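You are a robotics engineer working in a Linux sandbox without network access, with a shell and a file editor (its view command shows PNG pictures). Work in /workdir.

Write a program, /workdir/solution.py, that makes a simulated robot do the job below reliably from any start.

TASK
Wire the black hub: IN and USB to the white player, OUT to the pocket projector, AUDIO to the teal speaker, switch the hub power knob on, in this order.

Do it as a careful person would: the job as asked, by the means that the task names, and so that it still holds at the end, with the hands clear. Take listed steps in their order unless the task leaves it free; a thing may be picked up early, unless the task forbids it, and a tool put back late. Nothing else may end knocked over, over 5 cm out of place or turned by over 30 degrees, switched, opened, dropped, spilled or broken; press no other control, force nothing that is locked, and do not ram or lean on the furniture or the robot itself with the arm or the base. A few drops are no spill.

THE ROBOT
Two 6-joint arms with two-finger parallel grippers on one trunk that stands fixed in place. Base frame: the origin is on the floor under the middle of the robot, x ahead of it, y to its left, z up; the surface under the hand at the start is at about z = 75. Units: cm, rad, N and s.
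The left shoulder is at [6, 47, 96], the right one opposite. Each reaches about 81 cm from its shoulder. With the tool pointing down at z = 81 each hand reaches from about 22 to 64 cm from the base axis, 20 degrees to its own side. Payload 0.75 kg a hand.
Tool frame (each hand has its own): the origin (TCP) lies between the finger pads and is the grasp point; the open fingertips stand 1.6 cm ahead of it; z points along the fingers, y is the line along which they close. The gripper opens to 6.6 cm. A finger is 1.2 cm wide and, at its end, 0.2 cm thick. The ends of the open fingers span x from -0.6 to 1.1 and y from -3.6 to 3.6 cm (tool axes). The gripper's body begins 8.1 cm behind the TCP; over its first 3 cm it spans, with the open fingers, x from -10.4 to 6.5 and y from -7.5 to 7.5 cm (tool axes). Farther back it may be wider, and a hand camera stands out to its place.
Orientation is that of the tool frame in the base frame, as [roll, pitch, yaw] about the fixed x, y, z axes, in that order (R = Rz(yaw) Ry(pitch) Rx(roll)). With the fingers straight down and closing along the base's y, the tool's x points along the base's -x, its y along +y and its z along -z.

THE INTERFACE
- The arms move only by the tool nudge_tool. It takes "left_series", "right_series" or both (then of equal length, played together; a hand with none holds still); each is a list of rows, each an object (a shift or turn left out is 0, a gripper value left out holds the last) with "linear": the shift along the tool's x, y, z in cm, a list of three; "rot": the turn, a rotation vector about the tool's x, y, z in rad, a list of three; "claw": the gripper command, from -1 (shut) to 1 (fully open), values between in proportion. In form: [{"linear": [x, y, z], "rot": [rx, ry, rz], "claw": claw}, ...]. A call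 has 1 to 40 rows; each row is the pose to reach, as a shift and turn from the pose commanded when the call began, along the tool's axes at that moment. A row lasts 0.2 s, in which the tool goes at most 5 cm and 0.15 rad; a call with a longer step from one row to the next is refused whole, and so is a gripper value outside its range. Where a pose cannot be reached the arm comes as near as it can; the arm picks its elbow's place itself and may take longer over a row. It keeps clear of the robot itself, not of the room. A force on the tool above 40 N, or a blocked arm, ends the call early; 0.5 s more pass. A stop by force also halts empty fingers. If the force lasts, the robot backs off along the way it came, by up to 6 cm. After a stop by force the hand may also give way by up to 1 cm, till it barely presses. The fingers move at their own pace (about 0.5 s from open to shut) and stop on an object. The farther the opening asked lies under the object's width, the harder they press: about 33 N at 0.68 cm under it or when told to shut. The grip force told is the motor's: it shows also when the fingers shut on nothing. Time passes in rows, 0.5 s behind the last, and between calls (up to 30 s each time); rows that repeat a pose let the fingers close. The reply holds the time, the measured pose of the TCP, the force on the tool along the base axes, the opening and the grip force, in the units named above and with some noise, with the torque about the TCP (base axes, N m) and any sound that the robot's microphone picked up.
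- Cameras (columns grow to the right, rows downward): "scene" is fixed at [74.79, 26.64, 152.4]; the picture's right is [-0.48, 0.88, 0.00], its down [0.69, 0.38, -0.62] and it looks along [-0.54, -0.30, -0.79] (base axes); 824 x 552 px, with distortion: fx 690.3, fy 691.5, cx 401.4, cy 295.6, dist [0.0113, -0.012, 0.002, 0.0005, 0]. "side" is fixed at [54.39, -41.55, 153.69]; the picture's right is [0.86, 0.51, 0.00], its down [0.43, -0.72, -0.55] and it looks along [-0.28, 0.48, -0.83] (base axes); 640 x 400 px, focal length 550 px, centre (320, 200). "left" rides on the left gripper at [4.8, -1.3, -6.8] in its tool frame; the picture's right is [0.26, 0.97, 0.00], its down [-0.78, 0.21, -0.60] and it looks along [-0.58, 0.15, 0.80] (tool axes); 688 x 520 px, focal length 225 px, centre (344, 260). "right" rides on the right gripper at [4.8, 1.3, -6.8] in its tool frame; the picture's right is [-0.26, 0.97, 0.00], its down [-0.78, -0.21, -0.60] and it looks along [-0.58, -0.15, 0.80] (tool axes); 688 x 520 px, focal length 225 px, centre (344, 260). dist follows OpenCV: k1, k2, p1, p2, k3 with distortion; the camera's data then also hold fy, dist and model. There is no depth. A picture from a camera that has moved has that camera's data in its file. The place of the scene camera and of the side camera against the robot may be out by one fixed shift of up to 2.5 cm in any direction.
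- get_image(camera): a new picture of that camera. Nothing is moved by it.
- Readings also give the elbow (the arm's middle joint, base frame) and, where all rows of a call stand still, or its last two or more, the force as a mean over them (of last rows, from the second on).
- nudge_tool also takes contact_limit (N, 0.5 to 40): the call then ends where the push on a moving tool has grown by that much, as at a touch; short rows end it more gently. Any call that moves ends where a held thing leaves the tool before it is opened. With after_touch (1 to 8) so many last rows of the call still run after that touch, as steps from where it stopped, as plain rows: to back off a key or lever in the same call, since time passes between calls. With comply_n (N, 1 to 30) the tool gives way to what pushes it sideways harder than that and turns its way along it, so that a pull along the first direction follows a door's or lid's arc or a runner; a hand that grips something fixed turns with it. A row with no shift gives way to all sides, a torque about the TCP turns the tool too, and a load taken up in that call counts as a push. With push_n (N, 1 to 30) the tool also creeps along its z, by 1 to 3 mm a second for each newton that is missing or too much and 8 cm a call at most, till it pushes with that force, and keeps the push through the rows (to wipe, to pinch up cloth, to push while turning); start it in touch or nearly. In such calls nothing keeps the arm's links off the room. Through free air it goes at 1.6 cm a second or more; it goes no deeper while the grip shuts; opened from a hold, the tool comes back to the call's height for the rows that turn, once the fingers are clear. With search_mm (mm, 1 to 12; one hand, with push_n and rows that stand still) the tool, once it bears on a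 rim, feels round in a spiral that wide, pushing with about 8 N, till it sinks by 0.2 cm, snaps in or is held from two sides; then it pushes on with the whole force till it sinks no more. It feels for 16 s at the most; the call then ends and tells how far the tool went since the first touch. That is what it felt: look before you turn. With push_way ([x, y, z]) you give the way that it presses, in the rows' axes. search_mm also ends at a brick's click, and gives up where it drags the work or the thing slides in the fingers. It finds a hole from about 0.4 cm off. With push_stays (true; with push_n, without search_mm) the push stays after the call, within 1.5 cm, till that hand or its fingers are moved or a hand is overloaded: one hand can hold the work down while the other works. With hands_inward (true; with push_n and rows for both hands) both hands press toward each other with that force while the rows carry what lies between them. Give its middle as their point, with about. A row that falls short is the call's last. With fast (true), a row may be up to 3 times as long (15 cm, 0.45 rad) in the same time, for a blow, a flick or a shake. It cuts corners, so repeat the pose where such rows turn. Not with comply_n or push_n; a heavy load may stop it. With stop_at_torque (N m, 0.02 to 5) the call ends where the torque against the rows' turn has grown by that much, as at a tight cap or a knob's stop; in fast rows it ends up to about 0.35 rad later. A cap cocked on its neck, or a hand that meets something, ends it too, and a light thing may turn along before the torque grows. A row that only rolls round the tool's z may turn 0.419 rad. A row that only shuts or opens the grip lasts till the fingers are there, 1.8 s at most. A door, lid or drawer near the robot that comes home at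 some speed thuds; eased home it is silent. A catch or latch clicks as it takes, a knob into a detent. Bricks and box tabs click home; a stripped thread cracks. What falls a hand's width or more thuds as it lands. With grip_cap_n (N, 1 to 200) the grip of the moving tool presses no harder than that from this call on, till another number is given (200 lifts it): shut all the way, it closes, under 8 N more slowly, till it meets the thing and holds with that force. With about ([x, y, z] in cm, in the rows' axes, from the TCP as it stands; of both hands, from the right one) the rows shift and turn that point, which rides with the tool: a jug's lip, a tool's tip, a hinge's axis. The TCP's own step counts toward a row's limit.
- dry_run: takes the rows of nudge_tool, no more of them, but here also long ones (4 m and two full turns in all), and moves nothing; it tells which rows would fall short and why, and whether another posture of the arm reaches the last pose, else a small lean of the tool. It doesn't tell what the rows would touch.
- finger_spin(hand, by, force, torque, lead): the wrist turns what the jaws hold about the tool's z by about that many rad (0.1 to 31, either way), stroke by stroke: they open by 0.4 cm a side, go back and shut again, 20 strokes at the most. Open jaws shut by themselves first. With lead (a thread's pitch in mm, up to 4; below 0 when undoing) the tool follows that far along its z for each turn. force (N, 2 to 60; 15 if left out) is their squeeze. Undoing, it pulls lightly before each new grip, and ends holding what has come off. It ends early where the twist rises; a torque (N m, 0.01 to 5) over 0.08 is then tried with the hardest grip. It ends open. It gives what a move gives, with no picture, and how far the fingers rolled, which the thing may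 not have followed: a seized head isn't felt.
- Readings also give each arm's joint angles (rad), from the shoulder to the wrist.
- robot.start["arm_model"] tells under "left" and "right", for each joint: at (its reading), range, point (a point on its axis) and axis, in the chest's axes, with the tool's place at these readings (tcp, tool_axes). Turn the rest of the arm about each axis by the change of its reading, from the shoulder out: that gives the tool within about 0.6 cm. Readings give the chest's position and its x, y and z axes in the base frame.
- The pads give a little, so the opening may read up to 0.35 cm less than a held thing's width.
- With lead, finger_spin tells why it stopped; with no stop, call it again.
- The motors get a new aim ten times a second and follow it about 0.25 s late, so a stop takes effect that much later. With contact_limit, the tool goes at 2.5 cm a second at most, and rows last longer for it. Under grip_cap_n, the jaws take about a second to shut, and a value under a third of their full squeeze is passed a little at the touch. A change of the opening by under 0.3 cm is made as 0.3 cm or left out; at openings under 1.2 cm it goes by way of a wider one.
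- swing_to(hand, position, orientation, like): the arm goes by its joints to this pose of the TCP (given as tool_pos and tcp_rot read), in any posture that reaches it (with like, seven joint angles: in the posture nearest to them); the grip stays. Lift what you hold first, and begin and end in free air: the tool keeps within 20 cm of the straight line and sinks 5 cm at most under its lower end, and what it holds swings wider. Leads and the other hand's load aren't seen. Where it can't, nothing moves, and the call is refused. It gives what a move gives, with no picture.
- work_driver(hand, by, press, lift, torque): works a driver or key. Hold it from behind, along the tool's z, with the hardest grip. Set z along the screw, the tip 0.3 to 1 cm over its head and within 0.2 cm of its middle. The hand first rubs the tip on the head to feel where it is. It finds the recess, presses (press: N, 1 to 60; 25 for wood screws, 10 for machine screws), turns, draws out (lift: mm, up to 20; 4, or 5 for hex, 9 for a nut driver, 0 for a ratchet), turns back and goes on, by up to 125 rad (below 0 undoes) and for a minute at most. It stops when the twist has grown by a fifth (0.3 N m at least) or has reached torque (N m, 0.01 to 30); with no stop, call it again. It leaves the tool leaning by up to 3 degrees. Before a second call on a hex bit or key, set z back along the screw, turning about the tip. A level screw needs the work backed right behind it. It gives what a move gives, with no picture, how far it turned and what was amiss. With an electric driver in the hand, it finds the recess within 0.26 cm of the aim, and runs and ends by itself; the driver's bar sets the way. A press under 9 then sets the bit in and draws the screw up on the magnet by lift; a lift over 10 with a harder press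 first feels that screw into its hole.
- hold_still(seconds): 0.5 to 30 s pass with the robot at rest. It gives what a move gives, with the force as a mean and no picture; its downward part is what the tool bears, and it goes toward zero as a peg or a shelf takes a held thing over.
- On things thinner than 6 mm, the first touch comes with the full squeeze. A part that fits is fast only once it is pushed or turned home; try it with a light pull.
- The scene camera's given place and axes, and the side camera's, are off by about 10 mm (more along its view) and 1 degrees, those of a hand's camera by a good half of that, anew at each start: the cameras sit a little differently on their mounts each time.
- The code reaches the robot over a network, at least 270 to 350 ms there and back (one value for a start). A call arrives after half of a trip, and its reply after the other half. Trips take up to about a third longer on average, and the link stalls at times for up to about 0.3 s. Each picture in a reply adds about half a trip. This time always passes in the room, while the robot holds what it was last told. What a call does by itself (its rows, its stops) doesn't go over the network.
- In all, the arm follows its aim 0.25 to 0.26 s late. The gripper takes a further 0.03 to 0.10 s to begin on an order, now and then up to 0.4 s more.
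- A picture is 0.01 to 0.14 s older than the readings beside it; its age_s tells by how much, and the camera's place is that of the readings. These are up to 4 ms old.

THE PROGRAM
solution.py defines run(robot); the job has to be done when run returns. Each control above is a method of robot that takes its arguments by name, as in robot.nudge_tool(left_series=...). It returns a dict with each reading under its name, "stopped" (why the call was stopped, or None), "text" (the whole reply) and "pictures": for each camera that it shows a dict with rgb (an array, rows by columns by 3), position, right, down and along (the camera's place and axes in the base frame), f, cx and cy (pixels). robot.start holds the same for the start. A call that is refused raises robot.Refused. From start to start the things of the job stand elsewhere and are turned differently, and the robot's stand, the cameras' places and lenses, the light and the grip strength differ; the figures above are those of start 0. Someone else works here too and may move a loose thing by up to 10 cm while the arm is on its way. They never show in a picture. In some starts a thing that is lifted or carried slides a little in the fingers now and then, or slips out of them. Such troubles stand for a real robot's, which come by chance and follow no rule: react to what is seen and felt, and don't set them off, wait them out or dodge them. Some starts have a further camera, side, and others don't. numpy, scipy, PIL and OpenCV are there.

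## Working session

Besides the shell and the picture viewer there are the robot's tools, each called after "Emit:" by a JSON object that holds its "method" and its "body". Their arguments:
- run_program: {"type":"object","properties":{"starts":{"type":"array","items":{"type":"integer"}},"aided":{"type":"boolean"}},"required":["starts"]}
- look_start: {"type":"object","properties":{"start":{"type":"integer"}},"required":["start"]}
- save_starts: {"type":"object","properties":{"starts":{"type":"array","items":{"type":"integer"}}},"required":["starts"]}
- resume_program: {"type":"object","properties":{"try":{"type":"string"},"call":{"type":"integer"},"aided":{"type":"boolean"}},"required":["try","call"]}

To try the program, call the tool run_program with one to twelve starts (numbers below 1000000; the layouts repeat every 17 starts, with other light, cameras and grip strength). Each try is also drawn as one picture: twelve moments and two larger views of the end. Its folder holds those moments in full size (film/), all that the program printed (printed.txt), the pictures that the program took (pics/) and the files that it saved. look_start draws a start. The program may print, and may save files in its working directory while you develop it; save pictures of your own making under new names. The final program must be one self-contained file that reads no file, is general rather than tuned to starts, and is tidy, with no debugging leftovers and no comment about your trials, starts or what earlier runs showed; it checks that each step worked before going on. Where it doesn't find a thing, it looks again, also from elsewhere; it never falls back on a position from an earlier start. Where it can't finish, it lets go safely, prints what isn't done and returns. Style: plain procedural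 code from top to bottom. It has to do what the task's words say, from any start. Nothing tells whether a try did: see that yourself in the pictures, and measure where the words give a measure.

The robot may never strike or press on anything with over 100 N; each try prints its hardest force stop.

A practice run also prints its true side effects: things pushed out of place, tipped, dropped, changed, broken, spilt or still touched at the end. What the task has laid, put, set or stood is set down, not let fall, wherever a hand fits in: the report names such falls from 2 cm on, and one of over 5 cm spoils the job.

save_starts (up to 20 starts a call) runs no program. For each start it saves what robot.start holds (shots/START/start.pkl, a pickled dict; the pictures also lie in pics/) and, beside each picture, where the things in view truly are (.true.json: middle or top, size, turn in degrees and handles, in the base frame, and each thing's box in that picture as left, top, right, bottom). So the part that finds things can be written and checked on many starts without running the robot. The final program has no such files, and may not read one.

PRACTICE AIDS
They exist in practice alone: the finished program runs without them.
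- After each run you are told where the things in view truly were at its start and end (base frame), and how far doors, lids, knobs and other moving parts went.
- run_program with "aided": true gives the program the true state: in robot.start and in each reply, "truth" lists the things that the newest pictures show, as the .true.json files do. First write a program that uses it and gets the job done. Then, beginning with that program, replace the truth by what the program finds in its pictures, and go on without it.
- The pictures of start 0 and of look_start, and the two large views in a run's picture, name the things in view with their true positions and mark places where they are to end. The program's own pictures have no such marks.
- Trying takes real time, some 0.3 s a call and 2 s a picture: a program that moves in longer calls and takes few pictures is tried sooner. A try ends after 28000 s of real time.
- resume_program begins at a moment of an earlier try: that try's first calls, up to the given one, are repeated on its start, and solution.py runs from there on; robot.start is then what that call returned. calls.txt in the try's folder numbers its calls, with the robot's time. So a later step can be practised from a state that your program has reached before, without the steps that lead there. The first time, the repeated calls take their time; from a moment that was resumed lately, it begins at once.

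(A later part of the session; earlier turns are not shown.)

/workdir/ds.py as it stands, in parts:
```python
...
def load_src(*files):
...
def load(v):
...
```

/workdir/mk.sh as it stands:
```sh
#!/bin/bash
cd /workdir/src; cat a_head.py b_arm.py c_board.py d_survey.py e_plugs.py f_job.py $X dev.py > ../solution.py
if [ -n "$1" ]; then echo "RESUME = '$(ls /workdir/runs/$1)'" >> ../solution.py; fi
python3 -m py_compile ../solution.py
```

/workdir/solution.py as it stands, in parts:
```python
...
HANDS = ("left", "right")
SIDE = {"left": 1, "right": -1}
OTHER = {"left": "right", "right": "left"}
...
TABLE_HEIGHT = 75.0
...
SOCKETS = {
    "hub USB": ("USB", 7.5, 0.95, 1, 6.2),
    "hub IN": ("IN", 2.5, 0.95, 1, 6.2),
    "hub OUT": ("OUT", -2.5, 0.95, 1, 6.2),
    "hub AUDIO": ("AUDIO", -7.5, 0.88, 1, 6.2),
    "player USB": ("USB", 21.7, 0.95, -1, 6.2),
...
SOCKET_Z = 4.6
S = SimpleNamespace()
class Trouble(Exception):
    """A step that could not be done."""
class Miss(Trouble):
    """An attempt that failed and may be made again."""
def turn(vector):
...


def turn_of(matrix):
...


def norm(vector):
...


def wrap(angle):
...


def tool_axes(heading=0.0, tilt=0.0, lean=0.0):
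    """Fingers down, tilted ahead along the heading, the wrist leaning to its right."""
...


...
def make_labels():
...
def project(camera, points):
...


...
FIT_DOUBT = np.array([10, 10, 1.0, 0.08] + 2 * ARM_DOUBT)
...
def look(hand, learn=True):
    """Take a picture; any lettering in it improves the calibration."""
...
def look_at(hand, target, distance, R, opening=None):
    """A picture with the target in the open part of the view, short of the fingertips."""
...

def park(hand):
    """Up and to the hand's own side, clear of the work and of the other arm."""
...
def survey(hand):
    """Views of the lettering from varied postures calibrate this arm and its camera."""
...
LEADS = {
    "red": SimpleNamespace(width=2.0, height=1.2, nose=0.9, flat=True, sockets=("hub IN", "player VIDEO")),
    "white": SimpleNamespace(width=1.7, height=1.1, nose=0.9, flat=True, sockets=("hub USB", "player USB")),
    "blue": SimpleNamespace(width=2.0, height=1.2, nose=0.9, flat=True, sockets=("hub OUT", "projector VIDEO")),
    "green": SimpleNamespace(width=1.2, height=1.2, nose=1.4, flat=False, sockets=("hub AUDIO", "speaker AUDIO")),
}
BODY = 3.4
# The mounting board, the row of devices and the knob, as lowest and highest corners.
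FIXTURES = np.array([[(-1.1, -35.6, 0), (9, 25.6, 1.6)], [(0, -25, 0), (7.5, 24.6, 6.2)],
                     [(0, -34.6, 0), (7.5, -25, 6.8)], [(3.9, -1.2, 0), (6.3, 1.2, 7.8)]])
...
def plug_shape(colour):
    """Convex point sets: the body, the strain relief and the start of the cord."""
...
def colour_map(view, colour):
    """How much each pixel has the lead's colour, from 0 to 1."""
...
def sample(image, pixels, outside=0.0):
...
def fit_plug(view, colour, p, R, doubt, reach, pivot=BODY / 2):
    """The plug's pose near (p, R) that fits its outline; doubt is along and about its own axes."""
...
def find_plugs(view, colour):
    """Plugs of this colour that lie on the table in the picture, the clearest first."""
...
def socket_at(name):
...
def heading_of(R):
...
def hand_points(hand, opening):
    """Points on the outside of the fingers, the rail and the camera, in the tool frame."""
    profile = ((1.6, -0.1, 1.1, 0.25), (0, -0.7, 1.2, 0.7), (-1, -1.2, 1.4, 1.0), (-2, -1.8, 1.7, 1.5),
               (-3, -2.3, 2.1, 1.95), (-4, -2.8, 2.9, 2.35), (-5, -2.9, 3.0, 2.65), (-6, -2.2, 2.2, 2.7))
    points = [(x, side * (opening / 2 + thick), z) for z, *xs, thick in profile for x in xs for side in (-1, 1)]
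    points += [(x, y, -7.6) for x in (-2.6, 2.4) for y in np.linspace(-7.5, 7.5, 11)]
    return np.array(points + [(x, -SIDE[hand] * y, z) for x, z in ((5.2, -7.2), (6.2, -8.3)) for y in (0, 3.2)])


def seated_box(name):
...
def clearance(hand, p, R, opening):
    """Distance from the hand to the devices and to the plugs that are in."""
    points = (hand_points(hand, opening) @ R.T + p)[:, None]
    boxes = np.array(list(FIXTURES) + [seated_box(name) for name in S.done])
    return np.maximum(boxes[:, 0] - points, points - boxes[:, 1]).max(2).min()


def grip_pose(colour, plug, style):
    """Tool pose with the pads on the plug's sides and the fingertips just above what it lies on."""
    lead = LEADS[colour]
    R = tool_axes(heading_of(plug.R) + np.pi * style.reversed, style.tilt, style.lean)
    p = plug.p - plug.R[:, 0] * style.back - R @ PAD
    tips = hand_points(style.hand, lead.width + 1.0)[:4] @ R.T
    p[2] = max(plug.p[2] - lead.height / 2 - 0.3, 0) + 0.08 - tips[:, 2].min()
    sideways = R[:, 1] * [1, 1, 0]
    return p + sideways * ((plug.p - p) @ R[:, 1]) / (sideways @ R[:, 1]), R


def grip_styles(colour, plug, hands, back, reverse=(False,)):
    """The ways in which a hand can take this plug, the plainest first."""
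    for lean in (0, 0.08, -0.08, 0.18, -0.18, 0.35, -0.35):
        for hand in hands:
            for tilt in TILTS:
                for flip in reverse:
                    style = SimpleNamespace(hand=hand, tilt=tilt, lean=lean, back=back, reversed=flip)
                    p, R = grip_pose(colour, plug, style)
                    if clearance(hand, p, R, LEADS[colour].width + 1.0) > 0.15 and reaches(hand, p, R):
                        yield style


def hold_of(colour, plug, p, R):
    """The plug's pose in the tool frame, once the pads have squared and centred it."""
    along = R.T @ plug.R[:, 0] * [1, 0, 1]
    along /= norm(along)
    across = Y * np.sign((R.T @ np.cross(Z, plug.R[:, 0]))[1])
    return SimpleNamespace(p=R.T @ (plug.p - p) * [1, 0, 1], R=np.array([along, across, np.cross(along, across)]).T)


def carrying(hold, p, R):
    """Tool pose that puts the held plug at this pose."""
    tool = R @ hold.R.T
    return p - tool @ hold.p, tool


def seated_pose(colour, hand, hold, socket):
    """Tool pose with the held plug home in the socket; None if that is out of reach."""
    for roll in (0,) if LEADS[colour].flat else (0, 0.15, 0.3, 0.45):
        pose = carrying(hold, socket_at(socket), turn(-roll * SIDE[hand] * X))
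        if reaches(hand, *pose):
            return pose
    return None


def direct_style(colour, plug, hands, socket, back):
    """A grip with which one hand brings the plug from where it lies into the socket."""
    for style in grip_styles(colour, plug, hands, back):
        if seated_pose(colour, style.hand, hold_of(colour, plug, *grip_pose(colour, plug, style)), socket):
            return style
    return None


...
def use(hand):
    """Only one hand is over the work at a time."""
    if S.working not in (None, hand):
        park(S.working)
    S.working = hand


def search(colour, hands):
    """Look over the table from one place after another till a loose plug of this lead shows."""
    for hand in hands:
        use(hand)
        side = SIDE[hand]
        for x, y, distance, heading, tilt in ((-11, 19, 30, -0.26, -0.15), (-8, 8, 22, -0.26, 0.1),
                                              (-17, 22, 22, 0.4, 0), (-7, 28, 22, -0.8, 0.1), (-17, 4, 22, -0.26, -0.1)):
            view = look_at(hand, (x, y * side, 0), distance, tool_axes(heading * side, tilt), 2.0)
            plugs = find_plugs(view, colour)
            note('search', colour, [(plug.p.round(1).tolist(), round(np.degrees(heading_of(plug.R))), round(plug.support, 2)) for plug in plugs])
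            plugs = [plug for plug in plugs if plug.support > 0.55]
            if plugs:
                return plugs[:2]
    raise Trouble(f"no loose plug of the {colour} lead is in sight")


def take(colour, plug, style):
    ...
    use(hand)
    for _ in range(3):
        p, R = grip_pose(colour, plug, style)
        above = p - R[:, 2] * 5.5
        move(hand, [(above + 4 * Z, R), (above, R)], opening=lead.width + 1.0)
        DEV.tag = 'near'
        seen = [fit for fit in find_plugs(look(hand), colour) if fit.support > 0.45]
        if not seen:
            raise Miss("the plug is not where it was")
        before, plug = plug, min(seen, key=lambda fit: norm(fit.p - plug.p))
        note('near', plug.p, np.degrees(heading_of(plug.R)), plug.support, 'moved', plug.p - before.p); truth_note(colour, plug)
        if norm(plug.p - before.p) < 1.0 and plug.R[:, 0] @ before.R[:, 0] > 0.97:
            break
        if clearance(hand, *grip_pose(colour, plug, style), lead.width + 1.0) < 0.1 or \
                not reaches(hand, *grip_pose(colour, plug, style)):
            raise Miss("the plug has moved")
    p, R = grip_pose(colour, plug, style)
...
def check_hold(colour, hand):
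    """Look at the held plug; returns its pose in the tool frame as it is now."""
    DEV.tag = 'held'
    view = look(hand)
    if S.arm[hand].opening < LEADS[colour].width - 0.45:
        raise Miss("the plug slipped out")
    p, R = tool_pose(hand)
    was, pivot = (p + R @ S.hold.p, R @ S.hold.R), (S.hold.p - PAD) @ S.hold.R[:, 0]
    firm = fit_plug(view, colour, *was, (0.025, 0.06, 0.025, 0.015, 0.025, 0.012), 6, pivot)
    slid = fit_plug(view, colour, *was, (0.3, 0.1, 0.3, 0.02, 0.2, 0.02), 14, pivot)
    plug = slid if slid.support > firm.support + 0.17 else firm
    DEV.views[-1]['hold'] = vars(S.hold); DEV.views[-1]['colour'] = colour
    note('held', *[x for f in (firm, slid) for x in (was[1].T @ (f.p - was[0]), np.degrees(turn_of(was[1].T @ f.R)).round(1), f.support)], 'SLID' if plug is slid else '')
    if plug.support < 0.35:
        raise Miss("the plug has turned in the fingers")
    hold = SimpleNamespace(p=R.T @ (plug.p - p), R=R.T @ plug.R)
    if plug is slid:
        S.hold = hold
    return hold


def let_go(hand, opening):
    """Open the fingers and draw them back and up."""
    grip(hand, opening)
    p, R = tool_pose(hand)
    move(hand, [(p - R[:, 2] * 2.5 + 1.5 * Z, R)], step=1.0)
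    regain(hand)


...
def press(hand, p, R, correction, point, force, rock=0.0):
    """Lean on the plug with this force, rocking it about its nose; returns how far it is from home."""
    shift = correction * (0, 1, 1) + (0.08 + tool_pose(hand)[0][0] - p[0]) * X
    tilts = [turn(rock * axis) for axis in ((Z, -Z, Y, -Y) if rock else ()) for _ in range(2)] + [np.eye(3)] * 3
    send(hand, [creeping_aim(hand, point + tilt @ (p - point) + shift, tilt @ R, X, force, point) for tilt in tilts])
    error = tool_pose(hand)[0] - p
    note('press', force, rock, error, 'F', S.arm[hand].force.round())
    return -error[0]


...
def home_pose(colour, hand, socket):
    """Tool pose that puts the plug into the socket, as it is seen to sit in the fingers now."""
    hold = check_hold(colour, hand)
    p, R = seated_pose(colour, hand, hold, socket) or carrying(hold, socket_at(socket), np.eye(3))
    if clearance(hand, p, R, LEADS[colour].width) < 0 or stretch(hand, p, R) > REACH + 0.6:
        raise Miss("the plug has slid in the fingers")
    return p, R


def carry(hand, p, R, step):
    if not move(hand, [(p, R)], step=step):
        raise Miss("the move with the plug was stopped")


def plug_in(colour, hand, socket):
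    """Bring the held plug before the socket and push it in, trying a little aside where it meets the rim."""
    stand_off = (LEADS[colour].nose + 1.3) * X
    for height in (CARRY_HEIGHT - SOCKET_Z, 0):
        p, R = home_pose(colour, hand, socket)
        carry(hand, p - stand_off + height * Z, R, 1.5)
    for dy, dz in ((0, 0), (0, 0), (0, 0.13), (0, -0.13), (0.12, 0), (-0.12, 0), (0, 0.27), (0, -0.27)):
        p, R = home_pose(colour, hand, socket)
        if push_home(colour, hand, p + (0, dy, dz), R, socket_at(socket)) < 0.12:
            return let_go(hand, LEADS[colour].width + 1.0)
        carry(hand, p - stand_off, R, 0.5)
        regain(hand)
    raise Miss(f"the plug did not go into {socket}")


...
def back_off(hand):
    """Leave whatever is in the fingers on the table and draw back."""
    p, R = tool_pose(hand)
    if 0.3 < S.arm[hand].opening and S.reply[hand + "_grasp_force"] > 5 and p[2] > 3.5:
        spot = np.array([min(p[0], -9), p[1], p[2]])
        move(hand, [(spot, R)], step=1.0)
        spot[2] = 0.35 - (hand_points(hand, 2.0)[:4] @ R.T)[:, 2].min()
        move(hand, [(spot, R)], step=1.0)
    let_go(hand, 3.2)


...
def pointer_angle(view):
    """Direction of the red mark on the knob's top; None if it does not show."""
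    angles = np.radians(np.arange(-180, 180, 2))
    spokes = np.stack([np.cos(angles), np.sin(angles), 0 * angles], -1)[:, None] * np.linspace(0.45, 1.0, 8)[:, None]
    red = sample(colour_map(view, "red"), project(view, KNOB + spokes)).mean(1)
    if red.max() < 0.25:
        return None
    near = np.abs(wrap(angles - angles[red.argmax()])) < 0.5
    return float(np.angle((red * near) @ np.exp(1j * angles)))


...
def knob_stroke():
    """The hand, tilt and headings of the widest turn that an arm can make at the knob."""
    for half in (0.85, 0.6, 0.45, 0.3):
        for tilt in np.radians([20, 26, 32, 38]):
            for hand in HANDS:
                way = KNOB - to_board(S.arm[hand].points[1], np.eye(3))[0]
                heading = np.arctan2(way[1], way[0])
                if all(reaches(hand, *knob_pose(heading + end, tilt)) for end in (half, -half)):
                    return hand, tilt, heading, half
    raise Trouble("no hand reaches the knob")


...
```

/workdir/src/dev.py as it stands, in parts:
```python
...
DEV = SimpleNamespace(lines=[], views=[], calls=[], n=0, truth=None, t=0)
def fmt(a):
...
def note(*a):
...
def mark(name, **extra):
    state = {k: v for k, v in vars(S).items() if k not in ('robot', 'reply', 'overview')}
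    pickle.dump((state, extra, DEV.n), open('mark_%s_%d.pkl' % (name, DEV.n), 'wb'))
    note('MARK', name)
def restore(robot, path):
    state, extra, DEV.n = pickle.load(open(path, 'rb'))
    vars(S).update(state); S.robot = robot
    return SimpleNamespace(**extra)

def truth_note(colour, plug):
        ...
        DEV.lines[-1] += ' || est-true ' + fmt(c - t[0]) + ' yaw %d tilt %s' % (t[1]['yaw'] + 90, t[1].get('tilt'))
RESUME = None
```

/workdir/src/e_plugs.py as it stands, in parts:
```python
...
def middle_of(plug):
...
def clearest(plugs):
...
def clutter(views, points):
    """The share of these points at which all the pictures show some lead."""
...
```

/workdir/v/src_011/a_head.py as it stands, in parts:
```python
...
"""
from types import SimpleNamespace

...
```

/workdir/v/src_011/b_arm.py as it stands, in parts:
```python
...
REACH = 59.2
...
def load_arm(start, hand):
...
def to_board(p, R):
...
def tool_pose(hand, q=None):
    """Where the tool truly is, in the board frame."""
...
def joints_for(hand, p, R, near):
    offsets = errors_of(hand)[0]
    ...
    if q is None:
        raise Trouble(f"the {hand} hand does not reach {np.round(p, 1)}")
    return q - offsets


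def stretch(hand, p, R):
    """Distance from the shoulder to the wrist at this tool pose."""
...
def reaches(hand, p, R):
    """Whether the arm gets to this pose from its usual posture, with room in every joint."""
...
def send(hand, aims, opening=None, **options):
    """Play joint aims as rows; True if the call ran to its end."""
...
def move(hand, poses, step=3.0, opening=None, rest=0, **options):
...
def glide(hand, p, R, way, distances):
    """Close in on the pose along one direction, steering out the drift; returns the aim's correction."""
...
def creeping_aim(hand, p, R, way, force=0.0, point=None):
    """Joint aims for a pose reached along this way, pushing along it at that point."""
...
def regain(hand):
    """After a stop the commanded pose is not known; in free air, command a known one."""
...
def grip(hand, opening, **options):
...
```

```bash
cd /workdir && cp src/f_job.py v/f_job_011.py && cat > src/f_job.py <<'E'


# ---------------------------------------------------------------- planning a grip

PAD = np.array([0.3, 0, 1.15])
TILTS = np.radians([25, 30, 35, 18, 10, 40])
# Places for the pads, measured back from the body's front face, the best first.
BACKS = (1.5, 2.0, 1.15, 2.5)
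PLAY = 0.8
CARRY_HEIGHT = 8.5


def hand_points(hand, opening):
    """Points on the outside of the fingers, the rail and the camera, in the tool frame."""
    profile = ((1.6, -0.1, 1.1, 0.25), (0, -0.7, 1.2, 0.7), (-1, -1.2, 1.4, 1.0), (-2, -1.8, 1.7, 1.5),
               (-3, -2.3, 2.1, 1.95), (-4, -2.8, 2.9, 2.35), (-5, -2.9, 3.0, 2.65), (-6, -2.2, 2.2, 2.7))
    points = [(x, side * (opening / 2 + thick), z) for z, front, rear, thick in profile
              for x in np.linspace(front, rear, 4) for side in (-1, 1)]
    points += [(x, y, -7.6) for x in (-2.6, 2.4) for y in np.linspace(-7.5, 7.5, 11)]
    return np.array(points + [(x, -SIDE[hand] * y, z) for x, z in ((5.2, -7.2), (6.2, -8.3)) for y in (0, 3.2)])


def drop_of(hand, R, opening):
    """How far the hand reaches below its TCP."""
    return -(hand_points(hand, opening) @ R[2]).min()


def clearance(hand, p, R, opening):
    """Distance from the hand to the devices and to the plugs that are in."""
    points = (hand_points(hand, opening) @ R.T + p)[:, None]
    boxes = np.array(list(FIXTURES) + [seated_box(name) for name in S.done])
    return np.maximum(boxes[:, 0] - points, points - boxes[:, 1]).max(2).min()


def span_of(colour, R):
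    """Width and height of a plug's body that is turned like this."""
    lead, roll = LEADS[colour], np.arctan2(abs(R[2, 1]), abs(R[2, 2])) * LEADS[colour].flat
    core = np.array([[lead.width, lead.height], [lead.height, lead.width]]) - 0.4
    return core @ (np.cos(roll), np.sin(roll)) + 0.4


def grip_pose(colour, plug, style):
    """Tool pose with the pads on the plug's sides and the fingertips just above what it lies on."""
    width, height = span_of(colour, plug.R)
    nose_up = np.arcsin(plug.R[2, 0]) * (-1 if style.reversed else 1)
    R = tool_axes(heading_of(plug.R) + np.pi * style.reversed, style.tilt + nose_up, style.lean)
    point = plug.p - plug.R[:, 0] * style.back
    p = point - R @ PAD
    p[2] = max(point[2] - height / 2 - 0.25, 0) + 0.08 + drop_of(style.hand, R, width + PLAY)
    sideways = R[:, 1] * [1, 1, 0]
    return p + sideways * ((point - p) @ R[:, 1]) / (sideways @ R[:, 1]), R


def grip_styles(colour, plug, hands, back, reverse=(False,)):
    """The ways in which a hand can take this plug, the plainest first."""
    for lean in (0, 0.08, -0.08, 0.18, -0.18, 0.35, -0.35):
        for hand in hands:
            for tilt in TILTS:
                for flip in reverse:
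                    style = SimpleNamespace(hand=hand, tilt=tilt, lean=lean, back=back, reversed=flip)
                    p, R = grip_pose(colour, plug, style)
                    if clearance(hand, p, R, LEADS[colour].width + PLAY) > 0.15 and reaches(hand, p, R):
                        yield style


def hold_of(plug, p, R, on_side=False):
    """The plug's pose in the tool frame, once the pads have squared and centred it."""
    along = R.T @ plug.R[:, 0] * [1, 0, 1]
    along /= norm(along)
    across = Y * np.sign((R.T @ np.cross(Z, plug.R[:, 0]))[1])
    axes = np.array([along, across, np.cross(along, across)]).T
    return SimpleNamespace(p=R.T @ (plug.p - p) * [1, 0, 1], R=axes @ turn(on_side * np.pi / 2 * X))


def carrying(hold, p, R):
    """Tool pose that puts the held plug at this pose."""
    tool = R @ hold.R.T
    return p - tool @ hold.p, tool


def seated_pose(colour, hand, hold, socket):
    """Tool pose with the held plug home in the socket; None if that is out of reach."""
    for roll in (0,) if LEADS[colour].flat else (0, 0.15, 0.3, 0.45):
        pose = carrying(hold, socket_at(socket), turn(-roll * SIDE[hand] * X))
        if reaches(hand, *pose):
            return pose
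    return None


def hands_for(socket):
    return HANDS if SOCKETS[socket][1] > 0 else HANDS[::-1]


def direct_style(colour, plug, socket, back):
    """A grip with which one hand brings the plug from where it lies into the socket."""
    for style in grip_styles(colour, plug, hands_for(socket), back):
        pose = seated_pose(colour, style.hand, hold_of(plug, *grip_pose(colour, plug, style)), socket)
        if pose and clearance(style.hand, *pose, LEADS[colour].width) > 0.1:
            return style
    return None


def grip_places(colour, plugs, views):
    """Cost, plug and place along it for each grip; those clear of cords and not yet tried come first."""
    places = []
    for order, plug in enumerate(sorted(plugs, key=lambda plug: -middle_of(plug)[0])):
        half, level = span_of(colour, plug.R)[0] / 2, turn(heading_of(plug.R) * Z)
        sweep = np.array([(x, side * (half + y), z) for x in np.linspace(-0.8, 0.8, 9) for side in (-1, 1)
                          for y in (0.35, 0.6) for z in (-0.35, -0.35, 0.5, 1.5, 2.5)]) @ level.T
        for rank, back in enumerate(BACKS):
            tried = sum(0.2 * (back == old) + 0.4 * (norm(middle - middle_of(plug)) < 2) for middle, old in S.grips)
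            cords = clutter(views, sweep + plug.p - plug.R[:, 0] * back)
            places.append((5 * cords + 0.12 * rank + 0.3 * order + tried, plug, back))
            note('place', order, back, cords, tried)
    return sorted(places, key=lambda place: place[0])


def choose_grip(colour, plugs, views, socket):
    """A plug, a way to take it, and whether that hand can go straight on to the socket."""
    places = grip_places(colour, plugs, views)
    for cost, plug, back in places:
        style = direct_style(colour, plug, socket, back) if cost < places[0][0] + 1 else None
        if style:
            return plug, style, True
    for _, plug, back in places:
        for style in grip_styles(colour, plug, hands_for(socket), back, (False, True)):
            if resting_pose(colour, style.hand, hold_of(plug, *grip_pose(colour, plug, style)), socket, plug.p):
                return plug, style, False
    raise Miss("no hand can take a plug where it lies")


def resting_pose(colour, hand, hold, socket, near):
    """Tool pose that lays the held plug at a clear place from which it can go to the socket."""
    spots = [SimpleNamespace(p=np.array([x, SOCKETS[socket][1] + y, LEADS[colour].height / 2]), R=turn(heading * Z))
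             for x in (-9, -12, -15) for y in range(-10, 11, 4) for heading in (0, 0.7, -0.7, 1.3, -1.3)]
    area = np.array([(x, y, 0) for x in np.linspace(-4.5, 1, 16) for y in np.linspace(-2, 2, 13)])
    spots.sort(key=lambda spot: 12 * clutter([S.overview], spot.p + area @ spot.R.T) + 0.03 * norm(spot.p - near)
               + 0.03 * abs(spot.p[0]) + 0.25 * abs(heading_of(spot.R)))
    # A plug that is held on edge is leant over, so that it comes to lie flat.
    rolls = (0,) if abs(hold.R[1, 1]) > 0.7 else (np.pi / 2 + 0.65, np.pi / 2 - 0.65)
    for spot in spots:
        for R in (spot.R @ turn(roll * X) for roll in rolls):
            p, R = carrying(hold, np.r_[spot.p[:2], span_of(colour, R)[1] / 2 + 0.08], R)
            p[2] = max(p[2], drop_of(hand, R, LEADS[colour].width) + 0.05)
            if (clearance(hand, p, R, LEADS[colour].width + PLAY) > 0.3 and reaches(hand, p, R)
                    and direct_style(colour, spot, socket, BACKS[0])):
                return p, R
    return None


# ---------------------------------------------------------------- taking and laying down

def use(hand):
    """Only one hand is over the work at a time."""
    if S.working not in (None, hand):
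        park(S.working)
    S.working = hand


def bearing(hand, point):
    """The heading from this arm's shoulder to the point."""
    way = point - to_board(S.arm[hand].points[1], np.eye(3))[0]
    return float(np.arctan2(way[1], way[0]))


def search(colour, hands):
    """Look over the table till a loose plug of this lead shows; returns the plugs and two close views."""
    for hand in hands:
        use(hand)
        side = SIDE[hand]
        for x, y, distance, heading, tilt in ((-11, 19, 30, -0.26, -0.15), (-8, 8, 22, -0.26, 0.1),
                                              (-17, 22, 22, 0.4, 0), (-7, 28, 22, -0.8, 0.1), (-17, 4, 22, -0.26, -0.1)):
            DEV.tag = 'search'
            S.overview = look_at(hand, (x, y * side, 0), distance, tool_axes(heading * side, tilt), 2.0)
            glimpses = [plug for plug in find_plugs([S.overview], colour) if plug.support > 0.3]
            note('search', colour, *[brief(plug) for plug in glimpses])
            for glimpse in glimpses:
                target = np.mean([middle_of(plug) for plug in glimpses if norm(plug.p - glimpse.p) < 7], 0)
                DEV.tag = 'close'
                views = [look_at(hand, target, 17, tool_axes(bearing(hand, target), tilt, lean))
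                         for tilt, lean in ((0.15, -0.2), (0.45, 0.2))]
                plugs = find_plugs(views, colour)
                note('close', colour, *[brief(plug) for plug in plugs])
                plugs = [plug for plug in plugs if plug.support > 0.5]
                if plugs:
                    return plugs[:2], views
    raise Trouble(f"no loose plug of the {colour} lead is in sight")


def follow(hand, colour, plug, least):
    """The plug as the hand's camera sees it now."""
    doubt = (0.35, 0.35, 0.04, 0.02, 0.025, 0.12) if plug.on_table else (0.35, 0.35, 0.12, 0.1, 0.08, 0.12)
    seen = fit_plug([look(hand)], colour, plug.p, plug.R, doubt, 8)
    seen.on_table = plug.on_table
    note(DEV.tag, brief(seen), 'moved', seen.p - plug.p)
    truth_note(colour, seen)
    if seen.support < least:
        raise Miss("the plug is not where it was")
    return seen


def carry(hand, poses, step):
    if not move(hand, poses, step=step):
        raise Miss("the move with the plug was stopped")


def lift(hand, plug):
    """Draw the plug back from under what may cross it, out from under the sockets, and up."""
    p, R = tool_pose(hand)
    shift = 1.2 * Z - 2.5 * plug.R[:, 0] * [1, 1, 0]
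    shift[0] = min(shift[0], max(-7 - middle_of(plug)[0], 0))
    shifts = [shift]
    if any(abs(SOCKETS[name][1] - middle_of(plug)[1] - shift[1]) < 5 for name in S.done):
        shifts.append(shift + X * min(-8 - middle_of(plug)[0] - shift[0], 0))
    shifts.append(shifts[-1] * [1, 1, 0] + max(CARRY_HEIGHT - plug.p[2], 1.2) * Z)
    carry(hand, [(p + shift, R) for shift in shifts], 1.2)


def take(colour, plug, style):
    """Grip the plug and lift it; True if it is held well enough to be plugged in."""
    hand, lead, opening = style.hand, LEADS[colour], span_of(colour, plug.R)[0] + PLAY
    use(hand)
    S.grips.append((middle_of(plug), style.back))
    p, R = grip_pose(colour, plug, style)
    move(hand, [(p - R[:, 2] * 5.5 + height * Z, R) for height in (4, 0)], opening=opening)
    DEV.tag = 'near'
    plug = follow(hand, colour, plug, 0.4)
    p, R = grip_pose(colour, plug, style)
    correction = glide(hand, p, R, R[:, 2], (2.2, 1.2, 0.5, 0))
    DEV.tag = 'down'
    plug = follow(hand, colour, plug, 0.25)
    pinched = grip(hand, 0) > lead.width
    if pinched:
        # A cord lies against the plug: grip above it.
        note('PINCHED', S.arm[hand].opening)
        grip(hand, opening)
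        move(hand, [(p + 1.5 * Z, R)])
        glide(hand, p + 0.45 * Z, R, -Z, (0.4, 0))
        grip(hand, 0)
    closed = S.arm[hand].opening
    on_side = lead.flat and closed < lead.height + 0.1
    if not lead.height - 0.35 < closed < lead.width + 0.3:
        raise Miss(f"the fingers closed to {closed:.2f} cm")
    DEV.tag = 'gripped'
    view = look(hand)
    p, R = tool_pose(hand)
    doubt = (0.3, 0.15, 0.1, 0.015, 0.08, 0.015)
    if plug.on_table and not on_side:
        plug.p[2], plug.R, doubt = lead.height / 2, turn(heading_of(plug.R) * Z), (0.3, 0.15, 0.006, 0.015, 0.006, 0.015)
    hold = hold_of(plug, p, R, on_side)
    plug = fit_plug([view], colour, p + R @ hold.p, R @ hold.R, doubt, 6)
    note('gripped', closed, 'prior', hold.p, 'fit', R.T @ (plug.p - p), np.degrees(turn_of(hold.R.T @ R.T @ plug.R)), plug.support)
    truth_note(colour, plug)
    S.hold = SimpleNamespace(p=R.T @ (plug.p - p), R=R.T @ plug.R)
    DEV.views[-1].update(hold=vars(S.hold), colour=colour)
    lift(hand, plug)
    return not (pinched or on_side)


def check_hold(colour, hand):
    """Look at the held plug; returns its pose in the tool frame as it is now."""
    DEV.tag = 'held'
    view = look(hand)
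    if S.arm[hand].opening < LEADS[colour].width - 0.45:
        raise Miss("the plug slipped in the fingers")
    p, R = tool_pose(hand)
    was, pivot = (p + R @ S.hold.p, R @ S.hold.R), (S.hold.p - PAD) @ S.hold.R[:, 0]
    firm = fit_plug([view], colour, *was, (0.025, 0.06, 0.025, 0.015, 0.025, 0.012), 6, pivot)
    slid = fit_plug([view], colour, *was, (0.3, 0.1, 0.3, 0.02, 0.2, 0.02), 14, pivot)
    plug = slid if slid.support > firm.support + 0.17 else firm
    DEV.views[-1].update(hold=vars(S.hold), colour=colour)
    note('held', *[x for f in (firm, slid) for x in (was[1].T @ (f.p - was[0]), np.degrees(turn_of(was[1].T @ f.R)).round(1), f.support)], 'SLID' if plug is slid else '')
    if plug.support < 0.28:
        raise Miss("the plug has turned in the fingers")
    hold = SimpleNamespace(p=R.T @ (plug.p - p), R=R.T @ plug.R)
    if plug is slid:
        S.hold = hold
    return hold


def let_go(hand, opening):
    """Open the fingers and draw them back and up."""
    S.hold = None
    grip(hand, opening)
    p, R = tool_pose(hand)
    move(hand, [(p - R[:, 2] * 2.5 + 1.5 * Z, R)], step=1.0)


def put_down(colour, socket):
    """Lay the held plug on the table, at a clear place if the hand reaches one."""
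    hand = S.working
    p, R = tool_pose(hand)
    move(hand, [(p - 2 * X, R), (np.r_[p[0] - 2, p[1], CARRY_HEIGHT + 2], R)], step=1.5)
    regain(hand)
    in_place = np.r_[min(p[0], -11), p[1], drop_of(hand, R, LEADS[colour].width) + 0.2], R
    p, R = resting_pose(colour, hand, S.hold, socket, p) or in_place
    note('PUTDOWN', p, np.degrees(heading_of(R @ S.hold.R)))
    move(hand, [(p + (CARRY_HEIGHT - 0.6) * Z, R), (p + 1.5 * Z, R)], step=1.5)
    glide(hand, p, R, -Z, (0.6, 0))
    let_go(hand, LEADS[colour].width + 1.5)


def clear_hand(colour, socket):
    """Leave what the working hand holds, and raise it."""
    hand = S.working
    hold, S.hold = S.hold, None
    if hold and S.arm[hand].opening > 0.6:
        S.hold = hold
        try:
            put_down(colour, socket)
        except Miss:
            let_go(hand, LEADS[colour].width + 1.5)
    elif S.reply[hand + "_grasp_force"] > 5:
        let_go(hand, LEADS[colour].width + PLAY)
    p, R = tool_pose(hand)
    if p[2] < 10:
        move(hand, [(p - R[:, 2] * 2 + (9 - p[2]) * Z, R)])
    regain(hand)


# ---------------------------------------------------------------- plugging in

def press(hand, p, R, correction, point, force, rock):
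    """Lean on the plug with this force, rocking it about its nose; returns how far it is from home."""
    shift = correction * (0, 1, 1) + (0.08 + tool_pose(hand)[0][0] - p[0]) * X
    tilts = [turn(rock * axis) for axis in ((Z, -Z, Y, -Y) if rock else ()) for _ in range(2)] + [np.eye(3)] * 3
    send(hand, [creeping_aim(hand, point + tilt @ (p - point) + shift, tilt @ R, X, force, point) for tilt in tilts])
    error = tool_pose(hand)[0] - p
    note('press', force, rock, error, 'F', S.arm[hand].force.round())
    return -error[0]


def push(hand, p, R, correction, socket, forces, rim, beyond):
    """Press ever harder till the plug snaps in, stays on the rim or slides; returns how far it is from home."""
    gaps, S.snapped = [], False
    for force in forces:
        jammed = force > 15 and gaps[-2] - gaps[-1] < 0.06
        gaps.append(press(hand, p, R, correction, socket_at(socket), force, 0.03 * jammed))
        on_the_rim = len(gaps) > 3 and gaps[-1] > rim and gaps[-3] - gaps[-1] < 0.07
        if S.snapped or on_the_rim or gaps[-1] < -beyond or S.arm[hand].lost:
            break
    here = tool_pose(hand)[0] + correction * (0, 1, 1)
    force *= not S.arm[hand].lost
    send(hand, [creeping_aim(hand, here, R, X, share * force, socket_at(socket)) for share in (0.6, 0.3, 0)])
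    S.home[socket] = S.snapped
    note('RESULT', socket, 'snap' if S.snapped else 'NO', force, np.array(gaps))
    return gaps[-1]


def gap_in(view, colour, socket):
    """How far the picture shows a plug standing out of the socket; None if it shows none in it."""
    plug = clearest(fit_plug([view], colour, socket_at(socket) - out * X, np.eye(3),
                             (0.4, 0.04, 0.04, 0.02, 0.08, 0.03), 4) for out in (0, 0.5))
    note('gap', socket, plug.p - socket_at(socket), np.degrees(turn_of(plug.R)), plug.support)
    truth_note(colour, plug)
    return -plug.p[0] if plug.support > 0.4 and -0.4 < -plug.p[0] < LEADS[colour].nose - 0.25 else None


def home_pose(colour, hand, socket):
    """Tool pose that puts the plug into the socket, as it is seen to sit in the fingers now."""
    hold = check_hold(colour, hand)
    p, R = seated_pose(colour, hand, hold, socket) or carrying(hold, socket_at(socket), np.eye(3))
    if clearance(hand, p, R, LEADS[colour].width) < -0.1 or stretch(hand, p, R) > REACH + 0.6:
        raise Miss("the plug has slid in the fingers")
    return p, R


def plug_in(colour, hand, socket):
    """Bring the held plug before the socket and push it in, trying a little aside where it meets the rim."""
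    nose = LEADS[colour].nose
    stand_off = (nose + 1.3) * X
    for height in (CARRY_HEIGHT - SOCKET_Z, 0):
        p, R = home_pose(colour, hand, socket)
        carry(hand, [(p - stand_off + height * Z, R)], 1.5)
    for dy, dz in ((0, 0), (0, 0), (0, 0.13), (0, -0.13), (0.12, 0), (-0.12, 0), (0, 0.27), (0, -0.27)):
        p, R = home_pose(colour, hand, socket)
        p = p + (0, dy, dz)
        correction = glide(hand, p, R, X, nose + np.array([0.9, 0.65, 0.45, 0.3, 0.17, 0.05]))
        gap = push(hand, p, R, correction, socket, range(0, 34, 3), nose - 0.2, 0.2)
        DEV.tag = 'partly'
        if S.snapped or gap < nose - 0.45 and gap_in(look(hand), colour, socket) is not None:
            return let_go(hand, LEADS[colour].width + 1.0)
        carry(hand, [(p - stand_off, R)], 0.5)
        regain(hand)
    raise Miss(f"the plug did not go into {socket}")


def shove(colour, socket, gap):
    """Press a plug home that is part of the way in, with the fingers behind its body."""
    plug = SimpleNamespace(p=socket_at(socket) - gap * X, R=np.eye(3))
    style = next(grip_styles(colour, plug, hands_for(socket), BODY + 1.0), None)
    if style is None:
        raise Miss(f"no hand gets behind the plug in {socket}")
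    hand = style.hand
    note('SHOVE', socket, gap, vars(style))
    use(hand)
    p, R = grip_pose(colour, plug, style)
    move(hand, [(p - R[:, 2] * distance, R) for distance in (7, 3.5)], opening=2.2)
    correction = glide(hand, p, R, R[:, 2], (2.2, 1.2, 0.5, 0))
    grip(hand, 0)
    push(hand, p + gap * X, R, correction, socket, (5, 12, 18, 23, 27, 30, 33, 33), np.inf, 1.0)
    let_go(hand, 2.2)
    clear_hand(colour, socket)


def inspect(colour, socket):
    """Look down on the socket, from another side if need be; returns what gap_in does."""
    hand = S.working if SIDE[S.working] * SOCKETS[socket][1] > -5 else OTHER[S.working]
    use(hand)
    target = socket_at(socket) - 2 * X
    for tilt, lean in ((0.25, 0), (0.45, 0.3), (0.45, -0.3)):
        DEV.tag = 'inspect'
        gap = gap_in(look_at(hand, target, 16, tool_axes(bearing(hand, target) / 2, tilt, lean), 2.0), colour, socket)
        if gap is not None:
            return gap
    return None


def secure(colour, socket):
    """Whether a plug is home in the socket; one that is part of the way in is pressed home."""
    for shoves in range(3):
        gap = inspect(colour, socket)
        if gap is None:
            return False
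        if gap < 0.35 and S.home[socket] or gap < 0.15 and shoves == 2:
            S.home[socket] = True
            return True
        shove(colour, socket, max(gap, 0))
    raise Miss(f"the plug does not snap into {socket}")


def connect(colour, socket):
    """See to it that a plug of this lead sits in the socket."""
    S.done, S.grips = [name for name in S.done if name != socket], []
    for _ in range(12):
        mark(colour)
        try:
            clear_hand(colour, socket)
            if socket in S.home and secure(colour, socket):
                return S.done.append(socket)
            S.home.pop(socket, None)
            plug, style, direct = choose_grip(colour, *search(colour, hands_for(socket)), socket)
            note('PLAN', colour, socket, 'direct' if direct else 'RELAY', style.hand, np.degrees([style.tilt, style.lean]), style.back, style.reversed, brief(plug))
            if take(colour, plug, style) and direct:
                plug_in(colour, style.hand, socket)
        except Miss as miss:
            note('MISS', colour, miss)
            print(f"{socket}: {miss}; trying again")
    clear_hand(colour, socket)
    raise Trouble(f"no plug went into {socket}")


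# ---------------------------------------------------------------- the knob

KNOB = np.array([5.15, 0, 7.8])
KNOB_ON = -np.pi / 4


def pointer_angle(view):
    """Direction of the red mark on the knob's top; None if it does not show."""
    span = np.linspace(-1.5, 1.5, 61)
    spots = span + 1j * span[:, None]
    red = sample(colour_map(view, "red"), project(view, KNOB + np.dstack([spots.real, spots.imag, 0 * spots.real])))
    middle = 0
    for radius in (0.95, 0.42):
        weight = red * (abs(spots - middle) < radius)
        if weight.sum() < 20:
            return None
        middle = np.average(spots, weights=weight)
    axis = np.sqrt(np.average((spots - middle) ** 2, weights=weight))
    return float(np.angle(axis * np.sign((axis / middle).real)))


def knob_pose(hand, heading, tilt):
    R = tool_axes(heading, tilt)
    p = KNOB - R @ (0.35, 0, 0.8)
    p[2] = 6.45 + drop_of(hand, R, 2.4)
    return p, R


def knob_stroke():
    """The hand, its tilt and half the widest turn that an arm can make at the knob."""
    for half in (0.85, 0.6, 0.45, 0.3):
        for tilt in np.radians([20, 26, 32, 38]):
            for hand in HANDS:
                if all(reaches(hand, *knob_pose(hand, bearing(hand, KNOB) + end, tilt)) for end in (half, -half)):
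                    return hand, tilt, half
    raise Trouble("no hand reaches the knob")


def switch_on():
    """Turn the knob stroke by stroke till its mark points to ON."""
    hand, tilt, half = knob_stroke()
    heading = bearing(hand, KNOB)
    use(hand)
    for lean in (0, 0, 0, 0.15, -0.15, 0, 0.25, -0.25):
        DEV.tag = 'knob'
        angle = pointer_angle(look_at(hand, KNOB, 15, tool_axes(heading, 0.45, lean), 4.0))
        regain(hand)
        note('knob', hand, np.degrees([tilt, heading, half]), None if angle is None else np.degrees(angle), [t.get('now') for t in DEV.truth or [] if 'knob' in t['name']])
        if angle is None:
            continue
        left = wrap(angle - KNOB_ON)
        if left < 0.05:
            return
        sweep = min(left + 0.12, 2 * half)
        p, R = knob_pose(hand, heading + sweep / 2, tilt)
        move(hand, [(p - R[:, 2] * 4, R)])
        glide(hand, p, R, R[:, 2], (1.5, 0.6, 0))
        if grip(hand, 0) > 2.0:
            move(hand, [knob_pose(hand, heading + sweep * share, tilt) for share in np.linspace(0.45, -0.5, 20)], rest=1)
        let_go(hand, 4.0)
    raise Trouble("the knob's mark does not point to ON")


# ---------------------------------------------------------------- the job

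def begin(robot):
    S.robot, S.reply = robot, robot.start
    S.arm = {hand: load_arm(robot.start, hand) for hand in HANDS}
    S.labels, S.sightings = make_labels(), []
    S.shapes = {colour: plug_shape(colour) for colour in LEADS}
    S.guess = np.zeros(len(FIT_DOUBT))
    S.guess[:3] = 48, 0, TABLE_HEIGHT
    S.fit, S.doubt = S.guess.copy(), np.diag(FIT_DOUBT ** 2)
    S.done, S.home, S.hold, S.working, S.snapped = [], {}, None, None, False


def run(robot):
    begin(robot)
    if RESUME: restore(robot, RESUME)
    try:
        if not RESUME: park("left")
        for hand in HANDS[::-1] if not RESUME else ():
            use(hand)
            DEV.tag = 'survey'
            survey(hand)
        # The second round finds any plug that later work has pulled out.
        for _ in range(2):
            for colour, lead in LEADS.items():
                for socket in lead.sockets:
                    if RESUME and socket in S.done and not _: continue
                    connect(colour, socket)
        mark('knob')
        switch_on()
    except (Trouble, robot.Refused) as trouble:
        note('TROUBLE', traceback.format_exc())
        print(f"Stopped: {trouble}. Not done:", ", ".join([name for name in SOCKETS if name not in S.done] + ["the knob"]))
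    park(S.working)
E
python3 - <<'E'
s=open('/workdir/src/b_arm.py').read()
s=s.replace('raise Trouble(f"the {hand} hand does not reach','raise Miss(f"the {hand} hand does not reach')
open('/workdir/src/b_arm.py','w').write(s)
s=open('/workdir/src/dev.py').read()
s=s.replace("RESUME = None","""def brief(plug):
    return '(%s rpy %s %.2f%s)' % (fmt(plug.p), fmt(np.degrees(Rotation.from_matrix(plug.R).as_euler('xyz')).round()), plug.support, '' if getattr(plug, 'on_table', True) else ' RAISED')
RESUME = None""")
s=s.replace("""    state = {k: v for k, v in vars(S).items() if k not in ('robot', 'reply', 'overview')}
""","""    state = {k: v for k, v in vars(S).items() if k not in ('robot', 'reply', 'overview', 'labels', 'shapes')}
    if S.hold: return
""")
s=s.replace("vars(S).update(state); S.robot = robot","vars(S).update(state); S.robot = robot; S.reply = robot.start")
open('/workdir/src/dev.py','w').write(s)
E
./mk.sh && python3 -m pyflakes solution.py
```

```text
python3.13: No module named pyflakes
```

```bash
cd /workdir && python3 - <<'E'
s=open('src/f_job.py').read()
a=s.index('def resting_pose'); b=s.index('# ---------------------------------------------------------------- taking and laying')
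s=s[:a]+'''def lying_at(colour, x, y, heading):
    return SimpleNamespace(p=np.array([x, y, LEADS[colour].height / 2]), R=turn(heading * Z))


@cache
def serves(colour, socket, spot):
    """Whether a plug that lies at this spot can be brought straight into the socket."""
    return direct_style(colour, lying_at(colour, *spot), socket, BACKS[0]) is not None


def resting_pose(colour, hand, hold, socket, near):
    """Tool pose that lays the held plug at a clear spot from which it can go to the socket."""
    area = np.array([(x, y, 0) for x in np.linspace(-4.5, 1, 16) for y in np.linspace(-2, 2, 13)])
    spots = []
    for spot in product((-9, -12, -15), SOCKETS[socket][1] + np.arange(-10, 11, 4), (0, 0.7, -0.7, 1.3, -1.3)):
        plug = lying_at(colour, *spot)
        cords = clutter([S.overview], plug.p + area @ plug.R.T)
        spots.append((12 * cords + 0.03 * (norm(plug.p - near) - spot[0]) + 0.25 * abs(spot[2]), spot))
    # A plug that is held on edge is leant over, so that it comes to lie flat.
    rolls = (0,) if abs(hold.R[1, 1]) > 0.7 else (np.pi / 2 + 0.65, np.pi / 2 - 0.65)
    for (_, spot), roll in product(sorted(spots), rolls):
        R = turn(spot[2] * Z) @ turn(roll * X)
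        p, R = carrying(hold, np.r_[spot[:2], span_of(colour, R)[1] / 2 + 0.08], R)
        p[2] = max(p[2], drop_of(hand, R, LEADS[colour].width) + 0.05)
        if clearance(hand, p, R, LEADS[colour].width + PLAY) > 0.3 and reaches(hand, p, R) and serves(colour, socket, spot):
            return p, R
    return None


'''+s[b:]
s=s.replace('''    hold, S.hold = S.hold, None
    if hold and S.arm[hand].opening > 0.6:
        S.hold = hold
        try:
            put_down(colour, socket)
        except Miss:
            let_go(hand, LEADS[colour].width + 1.5)
    elif S.reply[hand + "_grasp_force"] > 5:
        let_go(hand, LEADS[colour].width + PLAY)
''','''    if S.hold and S.arm[hand].opening > 0.6:
        with suppress(Miss):
            put_down(colour, socket)
    if S.hold or S.reply[hand + "_grasp_force"] > 5:
        let_go(hand, LEADS[colour].width + 1.2)
''')
s=s.replace('''    glide(hand, p, R, -Z, (0.6, 0))
    let_go(hand, LEADS[colour].width + 1.5)
''','''    glide(hand, p, R, -Z, (0.6, 0))
''').replace('"""Lay the held plug on the table, at a clear place if the hand reaches one."""','"""Lower the held plug to the table, at a clear spot if the hand reaches one."""')
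s=s.replace("    correction = glide(hand, p, R, R[:, 2], (2.2, 1.2, 0.5, 0))\n    DEV.tag = 'down'","    glide(hand, p, R, R[:, 2], (2.2, 1.2, 0.5, 0))\n    DEV.tag = 'down'")
open('src/f_job.py','w').write(s)
s=open('src/a_head.py').read()
s=s.replace("from types import SimpleNamespace","from contextlib import suppress\nfrom functools import cache\nfrom itertools import product\nfrom types import SimpleNamespace")
open('src/a_head.py','w').write(s)
E
./mk.sh; cat > t16.py <<'E'
# dry test of the planner on logged views
from show import *
import time
g=load_src('a_head.py','b_arm.py','c_board.py','d_survey.py','e_plugs.py','f_job.py'); 
g['truth_note']=lambda *a:None
globals().update({k:v for k,v in g.items() if not k.startswith('__')})
S.shapes={c:plug_shape(c) for c in LEADS}
for run,mk,c,sock,ns in [('26','white_178','white','hub USB',(182,180)),('20','white_133','white','hub USB',(135,137)),('26','red_38','red','hub IN',(40,42)),('32','blue_191','blue','hub OUT',(193,195))]:
    f=glob.glob('runs/011_start%s/mark_%s*'%(run,mk.split('_')[0])); f=min(f,key=lambda x:abs(int(x.split('_')[-1][:-4])-int(mk.split('_')[1])))
    vars(S).update(pickle.load(open(f,'rb'))[0]); S.grips=[]
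    S.shapes={c:plug_shape(c) for c in LEADS}
    vs={v.n:v for v in views('runs/011_start'+run,True)}
    vv=[load(vs[n]) for n in ns]; S.overview=vv[0]
    pls=[p for p in find_plugs(vv,c) if p.support>0.5]
    g['note']=lambda *a:print(*a)
    t=time.time()
    try:
        pl,st,d=choose_grip(c,pls,vv,sock); print(run,c,pl.p,vars(st),d,'%.1fs'%(time.time()-t))
        t=time.time(); r=resting_pose(c,st.hand,hold_of(pl,*grip_pose(c,pl,st)),sock,pl.p); print(r and r[0],'%.1fs'%(time.time()-t))
        r=resting_pose(c,st.hand,hold_of(pl,*grip_pose(c,pl,st),True),sock,pl.p); print(r and r[0],'%.1fs'%(time.time()-t))
    except Miss as e: print('MISS',e,'%.1fs'%(time.time()-t))
    g['note']=lambda *a:None
E
python3 t16.py
```

```text
place 0 1.5 4.313895624363795e-05 0
place 0 2.0 0.011254480108618736 0
place 0 1.15 0.0 0
place 0 2.5 0.0025686672888696194 0
26 white [-11.25  16.55   0.91] {'hand': 'left', 'tilt': np.float64(0.4363323129985824), 'lean': 0.18, 'back': 1.5, 'reversed': False} True 0.1s
[-16.53  17.5    1.96] 0.0s
[-16.53  16.98   2.24] 0.0s
place 0 1.5 0.14925970137119293 0
place 0 2.0 0.14291436970233917 0
place 0 1.15 0.12617111206054688 0
place 0 2.5 0.08880700916051865 0
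place 1 1.5 0.045943181961774826 0
place 1 2.0 0.10260115563869476 0
place 1 1.15 0.026907721534371376 0
place 1 2.5 0.10709035396575928 0
20 white [-18.42  15.49   0.55] {'hand': 'left', 'tilt': np.float64(0.4363323129985824), 'lean': 0, 'back': 1.5, 'reversed': False} True 0.1s
[-13.71  17.5    2.08] 0.0s
[-13.71  16.62   2.24] 0.0s
place 0 1.5 0.19301940500736237 0
place 0 2.0 0.12871146202087402 0
place 0 1.15 0.2273179441690445 0
place 0 2.5 0.07217597216367722 0
place 1 1.5 0.0 0
place 1 2.0 0.0 0
place 1 1.15 0.0 0
place 1 2.5 0.0 0
26 red [-8.8  17.27  0.51] {'hand': 'left', 'tilt': np.float64(0.4363323129985824), 'lean': 0, 'back': 1.5, 'reversed': False} True 0.1s
[-13.72  12.5    2.11] 0.0s
[-13.72  11.63   2.33] 0.0s
place 0 1.5 0.0 0
place 0 2.0 0.0 0
place 0 1.15 0.0 0
place 0 2.5 0.0 0
place 1 1.5 0.0 0
place 1 2.0 0.0 0
place 1 1.15 0.00027773110195994377 0
place 1 2.5 0.0 0
32 blue [ -4.82 -28.78   0.6 ] {'hand': 'right', 'tilt': np.float64(0.4363323129985824), 'lean': 0, 'back': 1.5, 'reversed': True} False 0.8s
[ -9.98 -11.67   2.07] 0.0s
[-10.53 -12.32   2.33] 0.0s
```

```bash
cd /workdir && python3 - <<'E'
s=open('src/f_job.py').read()
a=s.index('def grip_styles'); b=s.index('def hold_of')
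s=s[:a]+'''def grip_styles(colour, plug, hands, back, reverse=False):
    """The ways in which a hand can take this plug, the plainest first."""
    for lean, hand, tilt in product((0, 0.08, -0.08, 0.18, -0.18, 0.35, -0.35), hands, TILTS):
        style = SimpleNamespace(hand=hand, tilt=tilt, lean=lean, back=back, reversed=reverse)
        p, R = grip_pose(colour, plug, style)
        if clearance(hand, p, R, LEADS[colour].width + PLAY) > 0.15 and reaches(hand, p, R):
            yield style


'''+s[b:]
s=s.replace('''    for _, plug, back in places:
        for style in grip_styles(colour, plug, hands_for(socket), back, (False, True)):
''','''    for reverse, (_, plug, back) in product((False, True), places):
        for style in grip_styles(colour, plug, hands_for(socket), back, reverse):
''')
open('src/f_job.py','w').write(s)
E
./mk.sh; python3 t16.py | tail -3; cat > rep.sh <<'E'
#!/bin/bash
# rep.sh RUNPREFIX
for d in runs/$1_start*; do echo "== $d $(tail -1 $d/notes.txt | cut -d' ' -f1-2)"; grep -E "PLAN|RESULT|MISS|PUTDOWN|STOP|SHOVE|PINCH|TROUBLE|Error|thud|knob " $d/notes.txt | sed -E 's/np.float64//g' | cut -c1-${2:-150}; done
E
chmod +x rep.sh
```

```text
32 blue [ -4.82 -28.78   0.6 ] {'hand': 'right', 'tilt': np.float64(0.17453292519943295), 'lean': 0.08, 'back': 1.5, 'reversed': False} False 0.8s
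[-10.4  -12.5    2.05] 0.0s
[-10.4  -13.33   2.25] 0.0s
```

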